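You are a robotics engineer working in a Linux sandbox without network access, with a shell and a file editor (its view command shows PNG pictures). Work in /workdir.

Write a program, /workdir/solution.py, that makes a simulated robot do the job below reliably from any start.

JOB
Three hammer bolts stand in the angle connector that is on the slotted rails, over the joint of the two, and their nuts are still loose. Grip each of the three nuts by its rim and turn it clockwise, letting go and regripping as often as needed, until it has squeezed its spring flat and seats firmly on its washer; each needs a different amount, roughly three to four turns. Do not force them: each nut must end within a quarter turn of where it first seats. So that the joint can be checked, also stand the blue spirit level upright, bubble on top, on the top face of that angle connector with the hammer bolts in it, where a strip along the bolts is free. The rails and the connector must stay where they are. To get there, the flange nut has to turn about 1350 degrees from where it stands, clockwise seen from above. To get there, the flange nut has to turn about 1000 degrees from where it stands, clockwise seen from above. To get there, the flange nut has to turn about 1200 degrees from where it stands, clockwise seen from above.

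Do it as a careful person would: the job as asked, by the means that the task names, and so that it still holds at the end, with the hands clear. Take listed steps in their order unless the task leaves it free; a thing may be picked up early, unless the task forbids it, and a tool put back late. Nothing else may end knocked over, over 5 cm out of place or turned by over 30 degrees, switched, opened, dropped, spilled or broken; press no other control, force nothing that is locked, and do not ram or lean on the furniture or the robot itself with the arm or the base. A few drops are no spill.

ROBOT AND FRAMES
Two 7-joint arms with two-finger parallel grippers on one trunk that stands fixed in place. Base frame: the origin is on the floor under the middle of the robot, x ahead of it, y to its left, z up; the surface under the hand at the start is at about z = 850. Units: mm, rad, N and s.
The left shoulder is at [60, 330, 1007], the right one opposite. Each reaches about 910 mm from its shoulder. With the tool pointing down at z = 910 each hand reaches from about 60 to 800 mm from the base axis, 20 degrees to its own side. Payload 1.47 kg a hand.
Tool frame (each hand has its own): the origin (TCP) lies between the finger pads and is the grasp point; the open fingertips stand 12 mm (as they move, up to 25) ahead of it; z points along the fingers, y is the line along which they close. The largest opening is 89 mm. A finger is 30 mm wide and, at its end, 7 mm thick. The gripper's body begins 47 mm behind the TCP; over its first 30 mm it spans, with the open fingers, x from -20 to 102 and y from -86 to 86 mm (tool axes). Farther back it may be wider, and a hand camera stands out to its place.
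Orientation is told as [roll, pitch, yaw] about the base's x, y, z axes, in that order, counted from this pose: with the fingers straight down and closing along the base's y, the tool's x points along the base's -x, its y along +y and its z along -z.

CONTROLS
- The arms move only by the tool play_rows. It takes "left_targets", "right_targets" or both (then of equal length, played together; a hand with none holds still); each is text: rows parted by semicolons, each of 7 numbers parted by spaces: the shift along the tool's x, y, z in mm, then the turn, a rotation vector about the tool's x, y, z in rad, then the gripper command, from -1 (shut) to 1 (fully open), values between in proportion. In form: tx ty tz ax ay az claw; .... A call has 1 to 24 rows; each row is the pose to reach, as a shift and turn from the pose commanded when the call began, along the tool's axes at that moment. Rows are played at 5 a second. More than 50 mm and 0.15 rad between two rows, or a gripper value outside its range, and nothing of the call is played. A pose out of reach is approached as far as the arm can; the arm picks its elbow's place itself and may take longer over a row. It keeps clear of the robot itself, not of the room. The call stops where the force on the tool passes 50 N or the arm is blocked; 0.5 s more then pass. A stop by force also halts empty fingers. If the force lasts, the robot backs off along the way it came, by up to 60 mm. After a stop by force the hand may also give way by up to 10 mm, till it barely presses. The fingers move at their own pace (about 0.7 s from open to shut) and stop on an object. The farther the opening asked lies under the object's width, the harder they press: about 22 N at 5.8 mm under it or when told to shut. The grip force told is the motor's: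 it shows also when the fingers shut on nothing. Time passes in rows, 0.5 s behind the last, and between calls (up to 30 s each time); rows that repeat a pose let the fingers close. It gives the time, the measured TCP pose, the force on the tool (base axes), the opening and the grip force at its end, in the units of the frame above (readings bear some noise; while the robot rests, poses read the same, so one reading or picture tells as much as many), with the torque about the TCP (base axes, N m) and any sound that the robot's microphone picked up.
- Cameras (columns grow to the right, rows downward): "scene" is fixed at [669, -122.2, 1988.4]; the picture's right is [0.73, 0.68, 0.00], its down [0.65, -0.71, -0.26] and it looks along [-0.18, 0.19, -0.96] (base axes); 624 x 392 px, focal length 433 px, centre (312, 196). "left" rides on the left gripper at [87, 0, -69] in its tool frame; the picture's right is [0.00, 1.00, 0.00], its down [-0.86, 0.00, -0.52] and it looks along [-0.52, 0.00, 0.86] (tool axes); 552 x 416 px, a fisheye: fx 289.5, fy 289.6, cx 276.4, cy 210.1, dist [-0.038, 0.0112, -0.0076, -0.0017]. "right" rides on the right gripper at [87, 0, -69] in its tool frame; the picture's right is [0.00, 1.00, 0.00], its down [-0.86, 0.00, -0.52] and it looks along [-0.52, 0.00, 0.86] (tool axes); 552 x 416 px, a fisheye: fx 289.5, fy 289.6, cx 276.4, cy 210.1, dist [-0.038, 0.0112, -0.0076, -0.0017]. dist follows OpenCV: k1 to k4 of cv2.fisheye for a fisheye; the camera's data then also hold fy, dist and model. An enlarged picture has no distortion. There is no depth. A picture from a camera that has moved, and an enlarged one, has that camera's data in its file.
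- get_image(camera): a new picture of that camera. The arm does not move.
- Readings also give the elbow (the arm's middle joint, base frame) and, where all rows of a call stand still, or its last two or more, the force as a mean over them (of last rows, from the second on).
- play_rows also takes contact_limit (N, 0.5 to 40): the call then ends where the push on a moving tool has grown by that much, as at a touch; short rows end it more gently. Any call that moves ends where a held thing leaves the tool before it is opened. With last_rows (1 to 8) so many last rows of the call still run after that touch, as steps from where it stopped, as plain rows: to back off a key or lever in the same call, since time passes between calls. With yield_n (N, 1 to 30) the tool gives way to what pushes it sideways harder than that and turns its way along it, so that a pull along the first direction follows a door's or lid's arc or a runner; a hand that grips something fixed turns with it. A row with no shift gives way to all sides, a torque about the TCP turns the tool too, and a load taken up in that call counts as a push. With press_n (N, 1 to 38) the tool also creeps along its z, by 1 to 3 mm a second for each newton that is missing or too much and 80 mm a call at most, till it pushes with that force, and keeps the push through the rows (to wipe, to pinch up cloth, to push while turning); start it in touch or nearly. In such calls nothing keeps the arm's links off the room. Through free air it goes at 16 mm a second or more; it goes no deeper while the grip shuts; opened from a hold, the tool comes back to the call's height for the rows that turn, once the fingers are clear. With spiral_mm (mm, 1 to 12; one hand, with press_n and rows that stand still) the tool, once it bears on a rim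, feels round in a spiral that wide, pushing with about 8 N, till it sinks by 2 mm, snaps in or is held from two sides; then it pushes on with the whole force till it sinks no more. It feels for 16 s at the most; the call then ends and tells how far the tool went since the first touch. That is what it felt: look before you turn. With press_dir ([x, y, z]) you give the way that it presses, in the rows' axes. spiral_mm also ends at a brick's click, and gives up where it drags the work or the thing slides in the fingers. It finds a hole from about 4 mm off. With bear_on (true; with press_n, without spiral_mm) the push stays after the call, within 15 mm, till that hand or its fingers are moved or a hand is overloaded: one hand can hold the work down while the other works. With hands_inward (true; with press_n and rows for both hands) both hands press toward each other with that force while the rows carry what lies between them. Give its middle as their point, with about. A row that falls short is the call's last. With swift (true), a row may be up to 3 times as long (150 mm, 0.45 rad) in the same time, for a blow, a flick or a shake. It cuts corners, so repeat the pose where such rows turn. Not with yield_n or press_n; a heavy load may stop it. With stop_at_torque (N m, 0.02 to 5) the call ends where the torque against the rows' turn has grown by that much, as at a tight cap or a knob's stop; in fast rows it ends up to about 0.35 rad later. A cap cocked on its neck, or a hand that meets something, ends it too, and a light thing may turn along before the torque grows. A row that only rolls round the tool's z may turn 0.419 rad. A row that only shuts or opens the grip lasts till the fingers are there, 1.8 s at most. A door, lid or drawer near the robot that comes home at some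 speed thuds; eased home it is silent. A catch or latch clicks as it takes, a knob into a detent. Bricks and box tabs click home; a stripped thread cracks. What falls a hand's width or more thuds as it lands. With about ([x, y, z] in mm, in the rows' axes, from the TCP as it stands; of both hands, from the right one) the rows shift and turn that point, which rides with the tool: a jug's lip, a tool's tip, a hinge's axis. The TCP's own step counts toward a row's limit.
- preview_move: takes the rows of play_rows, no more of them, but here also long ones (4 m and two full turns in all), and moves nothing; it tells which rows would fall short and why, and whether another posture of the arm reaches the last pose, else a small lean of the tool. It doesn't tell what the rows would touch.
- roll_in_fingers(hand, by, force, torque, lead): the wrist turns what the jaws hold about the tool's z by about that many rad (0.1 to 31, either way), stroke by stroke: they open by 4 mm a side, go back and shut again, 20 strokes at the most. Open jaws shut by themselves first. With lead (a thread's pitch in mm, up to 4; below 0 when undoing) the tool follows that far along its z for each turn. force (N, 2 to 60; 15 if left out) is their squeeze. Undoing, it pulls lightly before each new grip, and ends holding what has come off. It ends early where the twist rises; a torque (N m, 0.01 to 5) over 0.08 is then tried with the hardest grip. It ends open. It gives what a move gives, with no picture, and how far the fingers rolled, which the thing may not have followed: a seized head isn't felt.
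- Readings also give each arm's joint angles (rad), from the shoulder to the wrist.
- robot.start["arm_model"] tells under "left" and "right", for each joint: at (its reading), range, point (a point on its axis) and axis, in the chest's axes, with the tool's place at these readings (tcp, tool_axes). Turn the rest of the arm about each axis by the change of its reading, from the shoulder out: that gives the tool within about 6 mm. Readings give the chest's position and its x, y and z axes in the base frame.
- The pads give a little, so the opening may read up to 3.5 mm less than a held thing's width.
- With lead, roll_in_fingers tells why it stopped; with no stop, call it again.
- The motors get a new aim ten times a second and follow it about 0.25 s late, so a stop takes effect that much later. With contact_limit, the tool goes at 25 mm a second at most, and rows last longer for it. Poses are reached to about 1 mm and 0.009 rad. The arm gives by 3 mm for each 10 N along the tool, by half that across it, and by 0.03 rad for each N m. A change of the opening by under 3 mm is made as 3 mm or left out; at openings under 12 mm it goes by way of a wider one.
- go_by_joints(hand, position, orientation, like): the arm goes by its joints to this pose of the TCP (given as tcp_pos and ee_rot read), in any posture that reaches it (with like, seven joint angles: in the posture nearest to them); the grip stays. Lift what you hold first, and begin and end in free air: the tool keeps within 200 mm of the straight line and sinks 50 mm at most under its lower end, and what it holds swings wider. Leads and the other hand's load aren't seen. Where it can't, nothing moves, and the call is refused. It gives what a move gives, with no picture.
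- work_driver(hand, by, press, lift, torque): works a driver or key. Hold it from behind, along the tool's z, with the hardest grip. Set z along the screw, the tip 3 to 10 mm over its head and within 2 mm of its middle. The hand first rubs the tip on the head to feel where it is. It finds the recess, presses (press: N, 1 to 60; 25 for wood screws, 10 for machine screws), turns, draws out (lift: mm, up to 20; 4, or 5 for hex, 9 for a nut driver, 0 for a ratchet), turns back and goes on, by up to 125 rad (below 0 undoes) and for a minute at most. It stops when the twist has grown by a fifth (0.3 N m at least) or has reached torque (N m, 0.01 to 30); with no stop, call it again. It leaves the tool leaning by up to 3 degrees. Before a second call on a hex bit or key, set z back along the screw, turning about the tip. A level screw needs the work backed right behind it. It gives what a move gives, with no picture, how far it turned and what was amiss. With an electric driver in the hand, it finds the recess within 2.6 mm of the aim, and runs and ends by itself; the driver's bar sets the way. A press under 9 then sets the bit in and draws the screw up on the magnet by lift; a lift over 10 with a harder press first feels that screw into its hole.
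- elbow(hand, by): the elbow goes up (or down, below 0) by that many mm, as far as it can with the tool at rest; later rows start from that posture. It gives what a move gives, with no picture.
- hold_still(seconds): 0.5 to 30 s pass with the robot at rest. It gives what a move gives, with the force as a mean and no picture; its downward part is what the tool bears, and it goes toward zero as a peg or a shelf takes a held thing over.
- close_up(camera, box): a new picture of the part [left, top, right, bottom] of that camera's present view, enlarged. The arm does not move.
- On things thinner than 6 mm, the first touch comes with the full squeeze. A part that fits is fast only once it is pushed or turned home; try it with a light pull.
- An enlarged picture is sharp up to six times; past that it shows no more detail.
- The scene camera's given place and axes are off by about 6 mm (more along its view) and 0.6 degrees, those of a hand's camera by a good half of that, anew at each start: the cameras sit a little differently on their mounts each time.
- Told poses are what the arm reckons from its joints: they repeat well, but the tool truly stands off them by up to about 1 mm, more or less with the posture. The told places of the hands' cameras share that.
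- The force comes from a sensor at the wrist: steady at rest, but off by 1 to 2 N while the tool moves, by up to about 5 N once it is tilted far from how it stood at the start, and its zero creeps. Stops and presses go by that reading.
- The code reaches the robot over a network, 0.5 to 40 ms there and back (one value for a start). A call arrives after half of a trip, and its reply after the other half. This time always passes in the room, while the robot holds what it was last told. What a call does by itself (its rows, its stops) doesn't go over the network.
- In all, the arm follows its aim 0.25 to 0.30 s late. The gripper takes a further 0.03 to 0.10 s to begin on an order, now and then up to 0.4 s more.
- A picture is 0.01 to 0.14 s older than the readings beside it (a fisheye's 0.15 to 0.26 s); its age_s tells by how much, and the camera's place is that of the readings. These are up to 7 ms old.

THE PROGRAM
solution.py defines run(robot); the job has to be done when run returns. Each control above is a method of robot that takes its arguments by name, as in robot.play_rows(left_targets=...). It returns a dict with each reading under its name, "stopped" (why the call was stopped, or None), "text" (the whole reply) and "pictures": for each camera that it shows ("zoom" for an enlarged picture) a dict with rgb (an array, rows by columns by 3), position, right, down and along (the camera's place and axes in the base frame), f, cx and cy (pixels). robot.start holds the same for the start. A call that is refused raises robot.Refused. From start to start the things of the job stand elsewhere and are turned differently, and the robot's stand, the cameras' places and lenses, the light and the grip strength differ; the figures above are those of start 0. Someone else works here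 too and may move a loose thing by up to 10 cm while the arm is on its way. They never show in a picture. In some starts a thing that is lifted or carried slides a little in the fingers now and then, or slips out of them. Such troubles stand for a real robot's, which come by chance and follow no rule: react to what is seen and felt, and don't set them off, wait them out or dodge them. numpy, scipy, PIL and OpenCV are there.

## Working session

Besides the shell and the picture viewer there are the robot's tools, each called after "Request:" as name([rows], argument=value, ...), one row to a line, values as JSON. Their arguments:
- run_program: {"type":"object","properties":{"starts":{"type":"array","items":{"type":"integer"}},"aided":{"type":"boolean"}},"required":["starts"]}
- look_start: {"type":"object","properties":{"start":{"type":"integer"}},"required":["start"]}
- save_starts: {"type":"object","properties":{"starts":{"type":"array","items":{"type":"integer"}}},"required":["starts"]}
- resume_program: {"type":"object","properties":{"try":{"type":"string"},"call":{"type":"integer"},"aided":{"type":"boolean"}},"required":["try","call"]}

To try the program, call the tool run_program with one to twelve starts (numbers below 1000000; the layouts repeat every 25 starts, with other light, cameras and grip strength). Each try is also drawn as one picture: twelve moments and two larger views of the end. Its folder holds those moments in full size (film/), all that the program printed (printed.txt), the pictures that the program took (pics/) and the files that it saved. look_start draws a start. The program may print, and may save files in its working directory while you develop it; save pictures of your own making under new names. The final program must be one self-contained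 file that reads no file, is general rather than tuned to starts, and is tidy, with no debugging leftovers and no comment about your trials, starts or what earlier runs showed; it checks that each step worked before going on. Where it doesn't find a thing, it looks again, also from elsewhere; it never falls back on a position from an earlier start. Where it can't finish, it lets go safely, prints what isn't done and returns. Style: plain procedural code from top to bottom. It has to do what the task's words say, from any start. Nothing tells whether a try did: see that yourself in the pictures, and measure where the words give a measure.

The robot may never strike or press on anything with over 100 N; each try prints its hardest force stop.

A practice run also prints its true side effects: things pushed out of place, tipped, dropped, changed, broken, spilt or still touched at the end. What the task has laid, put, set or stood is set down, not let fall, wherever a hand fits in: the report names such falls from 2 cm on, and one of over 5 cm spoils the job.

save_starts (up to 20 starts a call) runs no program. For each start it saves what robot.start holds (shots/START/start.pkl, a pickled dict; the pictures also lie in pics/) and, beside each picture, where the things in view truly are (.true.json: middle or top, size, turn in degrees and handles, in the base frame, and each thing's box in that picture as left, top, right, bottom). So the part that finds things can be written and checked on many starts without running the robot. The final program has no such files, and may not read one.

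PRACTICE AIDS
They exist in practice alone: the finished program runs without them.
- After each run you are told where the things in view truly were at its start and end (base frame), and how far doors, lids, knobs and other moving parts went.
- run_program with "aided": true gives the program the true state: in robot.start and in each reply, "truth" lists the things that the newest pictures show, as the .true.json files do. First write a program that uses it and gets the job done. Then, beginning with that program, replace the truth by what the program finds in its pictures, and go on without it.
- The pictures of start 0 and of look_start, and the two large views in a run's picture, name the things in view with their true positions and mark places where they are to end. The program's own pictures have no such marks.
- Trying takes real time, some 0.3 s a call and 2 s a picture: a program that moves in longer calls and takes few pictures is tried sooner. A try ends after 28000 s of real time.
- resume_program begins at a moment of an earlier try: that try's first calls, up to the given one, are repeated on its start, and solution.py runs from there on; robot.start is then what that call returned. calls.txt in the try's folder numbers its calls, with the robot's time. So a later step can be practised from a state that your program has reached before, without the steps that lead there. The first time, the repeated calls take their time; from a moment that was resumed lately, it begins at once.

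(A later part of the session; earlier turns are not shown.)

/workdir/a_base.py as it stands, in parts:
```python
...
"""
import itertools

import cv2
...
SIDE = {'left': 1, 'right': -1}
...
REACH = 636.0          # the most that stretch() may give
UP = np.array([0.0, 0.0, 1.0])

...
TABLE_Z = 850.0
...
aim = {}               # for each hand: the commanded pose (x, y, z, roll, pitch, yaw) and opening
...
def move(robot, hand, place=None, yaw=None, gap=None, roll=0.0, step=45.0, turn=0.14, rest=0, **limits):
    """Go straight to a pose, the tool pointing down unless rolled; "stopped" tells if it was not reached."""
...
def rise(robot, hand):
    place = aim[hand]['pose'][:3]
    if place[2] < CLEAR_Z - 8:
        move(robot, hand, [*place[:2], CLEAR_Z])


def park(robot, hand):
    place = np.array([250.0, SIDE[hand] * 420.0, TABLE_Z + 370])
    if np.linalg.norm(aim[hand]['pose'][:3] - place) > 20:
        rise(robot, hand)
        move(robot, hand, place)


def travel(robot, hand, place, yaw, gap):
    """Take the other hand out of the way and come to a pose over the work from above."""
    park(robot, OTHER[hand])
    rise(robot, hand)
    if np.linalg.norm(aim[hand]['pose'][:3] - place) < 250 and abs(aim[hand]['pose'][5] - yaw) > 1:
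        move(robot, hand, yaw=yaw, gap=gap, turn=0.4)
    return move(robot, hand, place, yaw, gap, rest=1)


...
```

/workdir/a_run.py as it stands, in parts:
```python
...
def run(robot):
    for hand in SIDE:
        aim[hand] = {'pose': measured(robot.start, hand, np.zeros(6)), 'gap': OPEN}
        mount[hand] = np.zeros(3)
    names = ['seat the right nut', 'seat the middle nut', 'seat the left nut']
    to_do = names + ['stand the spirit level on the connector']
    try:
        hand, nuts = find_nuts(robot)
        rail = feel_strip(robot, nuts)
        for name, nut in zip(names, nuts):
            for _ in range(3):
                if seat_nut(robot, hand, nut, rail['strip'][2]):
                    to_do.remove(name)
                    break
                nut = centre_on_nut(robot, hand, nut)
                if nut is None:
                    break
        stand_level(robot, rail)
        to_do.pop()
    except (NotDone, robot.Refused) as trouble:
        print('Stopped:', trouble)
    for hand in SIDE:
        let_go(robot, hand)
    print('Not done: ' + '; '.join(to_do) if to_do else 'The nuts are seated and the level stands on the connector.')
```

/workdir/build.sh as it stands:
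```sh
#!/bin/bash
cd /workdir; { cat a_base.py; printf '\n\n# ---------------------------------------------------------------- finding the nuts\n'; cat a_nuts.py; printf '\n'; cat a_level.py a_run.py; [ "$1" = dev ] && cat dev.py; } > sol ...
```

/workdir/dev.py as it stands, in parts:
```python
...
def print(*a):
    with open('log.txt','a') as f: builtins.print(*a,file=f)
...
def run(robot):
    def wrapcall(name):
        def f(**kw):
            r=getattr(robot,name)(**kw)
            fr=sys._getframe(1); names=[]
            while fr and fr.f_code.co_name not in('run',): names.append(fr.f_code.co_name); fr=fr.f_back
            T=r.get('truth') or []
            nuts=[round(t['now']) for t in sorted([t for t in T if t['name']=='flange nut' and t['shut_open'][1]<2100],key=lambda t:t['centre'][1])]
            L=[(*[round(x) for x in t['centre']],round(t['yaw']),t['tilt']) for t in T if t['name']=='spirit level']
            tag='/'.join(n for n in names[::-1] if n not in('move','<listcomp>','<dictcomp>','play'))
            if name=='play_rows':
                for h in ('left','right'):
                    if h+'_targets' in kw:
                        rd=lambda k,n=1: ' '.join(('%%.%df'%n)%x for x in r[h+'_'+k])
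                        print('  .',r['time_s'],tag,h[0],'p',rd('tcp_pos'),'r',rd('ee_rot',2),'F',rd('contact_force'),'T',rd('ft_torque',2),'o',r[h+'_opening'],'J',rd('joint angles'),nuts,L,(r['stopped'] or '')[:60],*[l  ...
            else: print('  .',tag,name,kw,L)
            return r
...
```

```bash
cd /workdir && grep -E " r p " runs/025_start206/log.txt | sed -E 's/ F .* J/ J/; s/\[.*//; s/find_nuts\/centre_on_nut\/nut_below/centre/' | head -110 | awk 'NR<40 || NR%2==0'; echo;  grep -E " l p " runs/025_start210/log.txt | sed -E 's/ F .* J/ J/; s/\[.*//; s/find_nuts\/centre_on_nut\/nut_below/centre/' | awk 'NR%6==0'
```

```text
  . 2.8 find_nuts/travel/park r p 250.4 -419.5 1219.8 r 0.00 0.00 0.00 J 1.0 -1.0 -0.4 1.8 -0.4 2.2 -2.7 
  . 11.5 centre/travel r p 540.4 -179.3 1055.2 r 0.00 -0.00 -1.09 J 1.0 0.1 -0.7 1.7 0.1 1.4 -1.8 
  . 13.9 centre/travel r p 539.5 -179.8 1055.9 r 0.00 -0.00 2.05 J 1.1 0.1 -0.9 1.7 0.1 1.4 1.3 
  . 15.5 centre/travel r p 459.2 -24.9 1055.8 r 0.00 -0.00 2.05 J 1.3 0.1 -0.7 1.7 0.1 1.4 1.7 
  . 17.0 centre/travel r p 442.8 66.9 1055.6 r 0.00 0.00 2.22 J 1.4 0.3 -0.7 1.5 0.2 1.4 1.6 
  . 19.2 centre/travel r p 443.5 65.9 1056.2 r 0.00 -0.00 -0.92 J 1.1 0.3 -0.3 1.5 0.1 1.4 -1.5 
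  . 21.6 centre/travel r p 548.3 -71.5 1054.2 r 0.00 0.00 -0.93 J 0.9 0.3 -0.5 1.5 0.1 1.4 -1.8 
  . 23.1 centre/travel r p 554.1 34.8 1054.5 r 0.00 0.00 -0.80 J 0.9 0.6 -0.4 1.1 0.2 1.6 -1.8 
  . 25.3 centre/travel r p 555.5 34.7 1055.8 r -0.00 0.00 2.34 J 1.1 0.7 -0.9 1.0 0.5 1.6 1.2 
  . 27.7 centre/travel r p 433.2 158.1 1055.6 r 0.00 0.00 2.35 J 1.4 0.7 -0.9 1.0 0.5 1.6 1.5 
  . 31.9 centre/travel/park r p 251.0 -419.6 1220.7 r 0.00 0.00 2.35 J 1.4 -1.1 -0.4 1.8 -0.6 2.4 1.6 
  . 65.3 feel_strip/feel_height/travel r p 468.8 -150.4 1055.0 r 0.00 0.00 -1.55 J 2.5 -1.4 -0.9 1.8 -1.2 2.2 -0.3 
  . 69.2 feel_strip/feel_height r p 467.9 -151.7 992.8 r 0.00 0.00 -1.55 J 2.4 -1.5 -1.0 1.9 -1.3 2.1 -0.3 
  . 71.3 feel_strip/feel_height r p 468.0 -150.7 978.5 r -0.00 -0.00 -1.55 J 2.4 -1.6 -1.0 2.0 -1.3 2.1 -0.3 
  . 72.3 feel_strip/feel_height/travel/park/rise r p 468.3 -150.7 1055.0 r -0.00 -0.00 -1.55 J 2.5 -1.4 -0.9 1.8 -1.2 2.2 -0.3 
  . 74.7 feel_strip/feel_height/travel/park r p 249.7 -419.2 1219.9 r 0.00 -0.00 -1.55 J 2.0 -1.3 -0.2 1.7 -0.6 2.7 -0.2 
  . 112.7 seat_nut/travel r p 504.2 -99.9 1054.9 r 0.00 -0.01 -1.09 J 2.7 -1.4 -0.9 1.6 -1.4 2.2 -0.8 
  . 115.5 seat_nut r p 504.7 -99.7 999.4 r -0.00 0.00 -1.09 J 2.7 -1.5 -1.0 1.7 -1.4 2.2 -0.7 
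  . 116.8 seat_nut r p 503.3 -100.4 998.7 r -0.01 0.00 -1.09 J 2.7 -1.5 -1.0 1.7 -1.4 2.2 -0.7 
  . 119.0 seat_nut r p 504.0 -101.8 998.8 r 0.00 0.00 2.04 J 2.6 -1.4 -1.1 1.7 -1.3 2.0 2.4 
  . 120.0 seat_nut r p 504.7 -100.1 999.2 r 0.00 0.00 2.04 J 2.6 -1.4 -1.1 1.7 -1.3 2.0 2.4 
  . 122.2 seat_nut r p 504.1 -100.2 999.4 r 0.00 0.00 -1.09 J 2.7 -1.5 -1.0 1.7 -1.4 2.2 -0.7 
  . 123.4 seat_nut r p 503.3 -100.4 999.3 r -0.00 0.00 -1.09 J 2.7 -1.5 -1.0 1.7 -1.4 2.2 -0.7 
  . 125.6 seat_nut r p 503.3 -100.3 999.1 r -0.00 0.00 2.04 J 2.6 -1.4 -1.1 1.7 -1.3 2.0 2.4 
  . 127.0 seat_nut r p 503.2 -100.3 999.0 r -0.00 0.00 2.04 J 2.6 -1.4 -1.1 1.7 -1.3 2.0 2.4 
  . 129.2 seat_nut r p 504.5 -100.0 998.0 r 0.01 -0.00 -1.09 J 2.7 -1.5 -1.0 1.7 -1.4 2.2 -0.7 
  . 130.1 seat_nut r p 503.2 -100.0 998.0 r 0.00 -0.00 -1.09 J 2.7 -1.5 -1.0 1.7 -1.4 2.2 -0.7 
  . 132.3 seat_nut r p 503.9 -101.8 998.1 r 0.00 -0.00 2.04 J 2.6 -1.4 -1.1 1.7 -1.3 2.0 2.4 
  . 133.7 seat_nut r p 503.9 -101.9 998.1 r 0.00 -0.00 2.04 J 2.6 -1.4 -1.1 1.7 -1.3 2.0 2.4 
  . 136.1 seat_nut r p 504.3 -100.1 996.9 r 0.00 0.00 -1.10 J 2.7 -1.5 -1.0 1.7 -1.4 2.2 -0.7 
  . 137.0 seat_nut r p 503.8 -100.3 997.0 r -0.00 0.00 -1.10 J 2.7 -1.5 -1.0 1.7 -1.4 2.2 -0.7 
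  . 139.2 seat_nut r p 503.9 -101.6 997.3 r -0.00 -0.00 2.04 J 2.6 -1.4 -1.1 1.7 -1.3 2.0 2.4 
  . 140.6 seat_nut r p 503.8 -101.7 997.2 r -0.00 -0.00 2.04 J 2.6 -1.4 -1.1 1.7 -1.3 2.0 2.4 
  . 142.8 seat_nut r p 504.1 -100.3 996.1 r 0.00 0.00 -1.09 J 2.7 -1.6 -1.0 1.7 -1.4 2.2 -0.7 
  . 143.8 seat_nut r p 503.4 -100.2 995.9 r 0.00 0.00 -1.10 J 2.7 -1.5 -1.0 1.7 -1.4 2.2 -0.7 
  . 146.0 seat_nut r p 503.8 -101.5 995.9 r -0.00 0.00 2.04 J 2.6 -1.4 -1.1 1.7 -1.3 2.0 2.4 
  . 147.4 seat_nut r p 503.8 -101.5 995.9 r -0.00 0.00 2.04 J 2.6 -1.4 -1.1 1.7 -1.3 2.0 2.4 
  . 149.6 seat_nut r p 504.0 -100.0 995.4 r 0.00 0.00 -1.09 J 2.7 -1.6 -1.0 1.7 -1.4 2.2 -0.7 
  . 150.8 seat_nut r p 503.5 -100.4 995.1 r -0.00 0.00 -1.09 J 2.7 -1.6 -1.0 1.7 -1.4 2.2 -0.7 
  . 152.9 seat_nut r p 503.7 -101.0 995.0 r -0.00 0.00 2.04 J 2.6 -1.4 -1.1 1.8 -1.3 2.0 2.4 
  . 156.5 seat_nut r p 504.1 -100.4 994.4 r 0.00 -0.00 -1.09 J 2.7 -1.6 -1.0 1.7 -1.4 2.2 -0.7 
  . 160.0 seat_nut r p 503.6 -100.4 994.3 r 0.00 -0.00 2.04 J 2.6 -1.4 -1.1 1.7 -1.3 2.0 2.4 
  . 163.6 seat_nut r p 504.2 -100.5 993.2 r 0.00 0.00 -1.09 J 2.7 -1.6 -1.0 1.7 -1.4 2.2 -0.7 
  . 166.4 seat_nut r p 504.1 -100.0 992.9 r -0.00 -0.00 -2.60 J 2.6 -1.5 -1.0 1.7 -1.4 2.1 0.8 
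  . 168.5 seat_nut r p 504.1 -99.9 992.7 r -0.00 -0.00 -2.46 J 2.6 -1.5 -1.0 1.7 -1.4 2.1 0.6 
  . 170.9 seat_nut r p 504.1 -100.0 993.4 r -0.00 -0.00 -2.61 J 2.6 -1.5 -1.0 1.7 -1.4 2.1 0.8 
  . 173.2 seat_nut/travel/rise r p 503.7 -99.8 1055.0 r -0.00 -0.00 -2.60 J 2.7 -1.4 -1.0 1.6 -1.3 2.2 0.7 
  . 176.2 seat_nut/travel r p 502.3 0.3 1055.5 r 0.00 -0.00 -0.93 J 3.0 -1.4 -1.0 1.4 -1.5 2.2 -0.9 
  . 180.3 seat_nut r p 501.1 -0.7 999.4 r -0.00 -0.00 -0.93 J 2.9 -1.5 -1.0 1.5 -1.5 2.1 -0.8 
  . 184.0 seat_nut r p 501.3 -1.0 999.5 r 0.00 0.00 2.21 J 2.9 -1.4 -1.1 1.5 -1.4 2.0 2.3 
  . 187.2 seat_nut r p 501.3 -0.1 998.9 r -0.00 0.00 -0.93 J 2.9 -1.5 -1.0 1.5 -1.5 2.1 -0.8 
  . 190.8 seat_nut r p 501.9 -1.5 999.1 r -0.00 0.00 2.20 J 2.9 -1.4 -1.1 1.5 -1.4 2.0 2.3 
  . 194.2 seat_nut r p 501.5 -0.2 998.6 r 0.00 0.01 -0.93 J 2.9 -1.5 -1.0 1.5 -1.5 2.1 -0.8 
  . 197.8 seat_nut r p 502.0 -1.0 998.3 r -0.00 0.00 2.21 J 2.9 -1.4 -1.1 1.5 -1.4 2.0 2.3 
  . 200.9 seat_nut r p 501.7 -0.4 997.2 r 0.00 -0.00 -0.93 J 2.9 -1.5 -1.0 1.5 -1.5 2.1 -0.8 
  . 204.5 seat_nut r p 501.9 -0.6 997.2 r 0.00 -0.00 2.22 J 2.9 -1.4 -1.1 1.5 -1.4 2.0 2.3 
  . 207.9 seat_nut r p 501.4 -0.2 996.5 r 0.00 -0.00 -0.93 J 2.9 -1.5 -1.0 1.5 -1.5 2.1 -0.8 
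  . 211.5 seat_nut r p 502.0 -0.9 996.4 r 0.00 0.00 2.21 J 2.9 -1.4 -1.1 1.5 -1.4 2.0 2.3 
  . 214.7 seat_nut r p 501.6 -0.3 995.1 r -0.00 0.00 -0.93 J 2.9 -1.5 -1.0 1.5 -1.5 2.1 -0.8 
  . 217.9 seat_nut r p 502.0 0.0 994.9 r -0.00 0.00 -2.99 J 2.9 -1.4 -1.1 1.5 -1.5 2.1 1.2 
  . 220.0 seat_nut r p 501.3 0.7 995.0 r -0.00 0.00 -1.81 J 2.9 -1.5 -1.0 1.5 -1.5 2.1 0.0 
  . 223.1 seat_nut r p 501.1 -0.1 994.7 r 0.00 0.01 -2.20 J 2.9 -1.5 -1.1 1.5 -1.5 2.1 0.4 
  . 225.6 seat_nut/travel r p 501.1 0.7 1055.6 r 0.00 0.00 -0.79 J 3.0 -1.4 -1.0 1.4 -1.5 2.2 -1.0 
  . 227.5 seat_nut r p 502.0 55.0 1053.1 r 0.00 0.00 -0.79 J 3.1 -0.9 -1.6 1.2 -0.9 1.8 -1.2 
  . 231.9 centre_on_nut/nut_below/travel r p 506.1 53.0 1053.6 r -0.00 0.00 2.35 J 3.1 -0.9 -1.6 1.2 -1.0 1.8 2.0 
  . 233.5 centre_on_nut/nut_below/travel r p 505.4 53.3 1053.6 r -0.00 0.00 2.35 J 3.1 -0.9 -1.6 1.2 -0.9 1.8 2.0 
  . 236.5 centre_on_nut/nut_below/travel r p 507.0 52.6 1053.9 r 0.00 0.01 -0.80 J 3.1 -0.9 -1.6 1.2 -0.9 1.8 -1.2 
  . 238.9 centre_on_nut/nut_below/travel r p 512.4 49.2 1054.5 r 0.01 0.01 -1.85 J 3.1 -0.9 -1.5 1.2 -1.0 1.8 -0.1 
  . 241.6 seat_nut/travel r p 512.4 49.3 1055.5 r 0.00 0.01 -1.29 J 3.1 -0.9 -1.6 1.2 -0.9 1.8 -0.7 
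  . 243.2 seat_nut r p 512.8 51.5 1053.3 r 0.00 0.01 -1.28 J 3.1 -0.9 -1.6 1.2 -0.9 1.7 -0.7 
  . 245.0 centre_on_nut/nut_below/travel r p 517.8 48.0 1055.1 r 0.01 0.01 -1.90 J 3.1 -1.0 -1.5 1.2 -1.0 1.8 -0.1 
  . 247.4 seat_nut/travel r p 518.9 47.9 1055.6 r 0.01 0.01 -1.44 J 3.1 -0.9 -1.7 1.2 -0.9 1.7 -0.6 
  . 248.9 seat_nut r p 516.9 50.1 1052.3 r 0.01 0.01 -1.43 J 3.1 -0.9 -1.6 1.2 -0.9 1.8 -0.6 
  . 251.1 centre_on_nut/nut_below/travel r p 520.9 48.1 1053.3 r 0.01 0.02 -2.01 J 3.1 -1.0 -1.6 1.2 -1.0 1.8 0.0 
  . 255.1 stand_level/spot_level/park r p 250.9 -419.8 1218.7 r -0.00 0.01 -2.05 J 1.7 -1.3 -0.3 1.7 -0.6 2.5 -0.0 

  . 14.0 centre/travel l p 445.4 -69.4 1055.0 r 0.00 -0.01 0.92 J 1.1 0.3 -0.3 1.4 0.1 1.4 -1.5 
  . 38.4 feel_strip/feel_height/travel l p 464.0 48.1 1054.1 r 0.00 -0.00 1.58 J 2.5 -0.8 -1.4 1.7 -0.8 1.7 -0.4 
  . 52.2 feel_strip/feel_height l p 538.1 48.6 974.3 r 0.00 -0.00 1.58 J 2.7 -0.9 -1.6 1.6 -0.9 1.5 -0.5 
  . 78.4 feel_strip/feel_height/travel/rise l p 462.5 148.8 1055.1 r 0.00 0.00 1.58 J 2.2 -0.9 -1.2 1.9 -0.8 1.7 -0.5 
  . 90.1 feel_strip/feel_height l p 461.3 247.8 992.6 r 0.00 0.00 1.58 J 1.9 -1.1 -1.1 2.1 -0.9 1.6 -0.6 
  . 100.9 seat_nut/travel/rise l p 461.1 298.7 1055.4 r -0.00 -0.00 1.58 J 1.8 -1.1 -1.0 2.0 -0.9 1.8 -0.7 
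  . 115.6 seat_nut l p 503.7 -102.8 998.9 r 0.01 -0.00 -2.34 J 1.3 0.6 -0.8 1.2 0.4 1.4 1.3 
  . 125.2 seat_nut l p 503.9 -102.0 998.2 r 0.00 0.00 0.80 J 0.9 0.5 -0.2 1.2 0.1 1.4 -1.6 
  . 136.8 seat_nut l p 503.6 -102.7 995.9 r 0.00 -0.01 -2.34 J 1.2 0.6 -0.7 1.2 0.4 1.4 1.3 
  . 146.3 seat_nut l p 503.7 -102.6 994.4 r 0.00 0.00 0.80 J 0.9 0.5 -0.2 1.2 0.1 1.4 -1.6 
  . 155.8 seat_nut l p 503.1 -102.6 993.0 r 0.00 -0.00 -2.34 J 1.3 0.6 -0.8 1.2 0.4 1.4 1.3 
  . 165.0 seat_nut l p 502.7 -102.2 992.8 r 0.00 -0.00 2.66 J 1.1 0.6 -0.5 1.2 0.3 1.4 0.1 
  . 174.3 seat_nut l p 501.1 -1.7 1000.1 r -0.01 0.00 -2.22 J 1.3 0.4 -0.8 1.6 0.3 1.3 1.4 
  . 185.1 seat_nut l p 500.3 -2.7 998.0 r 0.00 -0.01 0.93 J 1.0 0.3 -0.4 1.6 0.1 1.3 -1.6 
  . 194.9 seat_nut l p 500.4 -3.1 997.2 r -0.00 0.01 -2.21 J 1.3 0.4 -0.8 1.6 0.3 1.3 1.4 
  . 204.6 seat_nut l p 500.4 -3.3 995.2 r 0.00 -0.01 0.92 J 1.0 0.3 -0.4 1.6 0.1 1.3 -1.6 
  . 214.8 seat_nut l p 501.1 -2.5 994.2 r -0.00 0.01 -2.82 J 1.3 0.3 -0.7 1.6 0.2 1.3 0.8 
  . 225.5 seat_nut l p 500.6 99.2 1000.2 r 0.00 -0.00 -2.05 J 1.3 0.1 -0.8 1.9 0.1 1.2 1.5 
  . 234.8 seat_nut l p 498.7 97.7 998.0 r -0.00 -0.00 1.08 J 1.1 0.1 -0.6 1.9 0.1 1.2 -1.6 
  . 245.4 seat_nut l p 500.5 98.8 997.1 r -0.01 0.01 -2.05 J 1.0 0.1 -0.5 1.9 0.0 1.2 1.5 
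  . 255.3 seat_nut l p 499.2 96.4 996.1 r 0.00 0.00 1.08 J 0.9 0.1 -0.4 1.9 0.0 1.2 -1.6 
  . 265.6 seat_nut l p 501.3 98.9 994.3 r 0.00 0.00 -2.05 J 0.8 0.1 -0.3 1.9 0.0 1.2 1.6 
  . 274.1 seat_nut l p 501.9 96.3 993.5 r 0.00 0.00 2.65 J 0.6 0.1 -0.1 1.9 0.0 1.2 -0.0 
  . 287.4 stand_level/pull_near/grip_level l p 734.4 168.0 939.1 r 0.00 0.00 2.51 J 0.3 1.0 -0.3 0.7 0.2 1.5 -0.5 
  . 297.6 stand_level/pull_near l p 658.9 233.9 934.8 r -0.00 -0.01 1.58 J 0.3 0.5 -0.2 1.5 0.1 1.2 -1.4 
  . 309.4 stand_level/bring_to_strip/lift_level/grip_level l p 661.5 175.7 938.1 r 0.00 -0.00 1.58 J 0.1 0.6 0.2 1.4 -0.1 1.2 -1.2 
  . 318.5 stand_level/bring_to_strip/lift_level/carry l p 659.1 177.3 1054.7 r 0.00 0.00 1.58 J 0.1 0.6 0.3 1.0 -0.1 1.6 -1.2 
  . 330.5 stand_level/stands_on_strip/examine_level/travel/rise l p 463.7 72.8 1054.9 r -0.00 0.00 1.58 J 0.2 -0.0 0.4 1.8 0.0 1.4 -1.0 
```

```bash
cd /workdir && python - <<'EOF'
s=open('a_base.py').read()
old=s[s.index("def park("):s.index("def travel(")]
new='''def park(robot, hand):
    """Take the hand out of the way, and undo the sideways drift of its elbow, which costs reach."""
    place, yaw = [250.0, SIDE[hand] * 420.0, TABLE_Z + 370], SIDE[hand] * np.pi / 2
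    if np.linalg.norm(aim[hand]['pose'][:3] - place) < 20:
        return
    rise(robot, hand)
    reply = move(robot, hand, place, yaw)
    if not reply['stopped'] and reply[hand + '_joint angles'][0] > PARKED_JOINTS[0] + 0.3:
        with contextlib.suppress(robot.Refused):
            robot.go_by_joints(hand=hand, position=place, orientation=[0.0, 0.0, yaw], like=PARKED_JOINTS)
            aim[hand]['pose'] = np.array([*place, 0.0, 0.0, yaw])


'''
s=s.replace(old,new)
s=s.replace("import itertools\n","import contextlib\nimport itertools\n")
s=s.replace("UP = np.array","PARKED_JOINTS = [0.4, -0.85, -0.35, 1.85, -0.3, 2.05, -1.5]     # of either arm, its elbow up\nUP = np.array")
open('a_base.py','w').write(s)
s=open('a_run.py').read()
s=s.replace("""                    break
                nut = centre_on_nut""","""                    break
                park(robot, hand)
                nut = centre_on_nut""")
open('a_run.py','w').write(s)
s=open('dev.py').read()
s=s.replace("else: print('  .',tag,name,kw,L)","else: print('  .',tag,name,kw if name!='go_by_joints' else (kw['hand'],r[kw['hand']+'_joint angles'],r[kw['hand']+'_tcp_pos'],r['stopped']),L)")
open('dev.py','w').write(s)
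EOF
./build.sh dev
```

```text
679 solution.py
```

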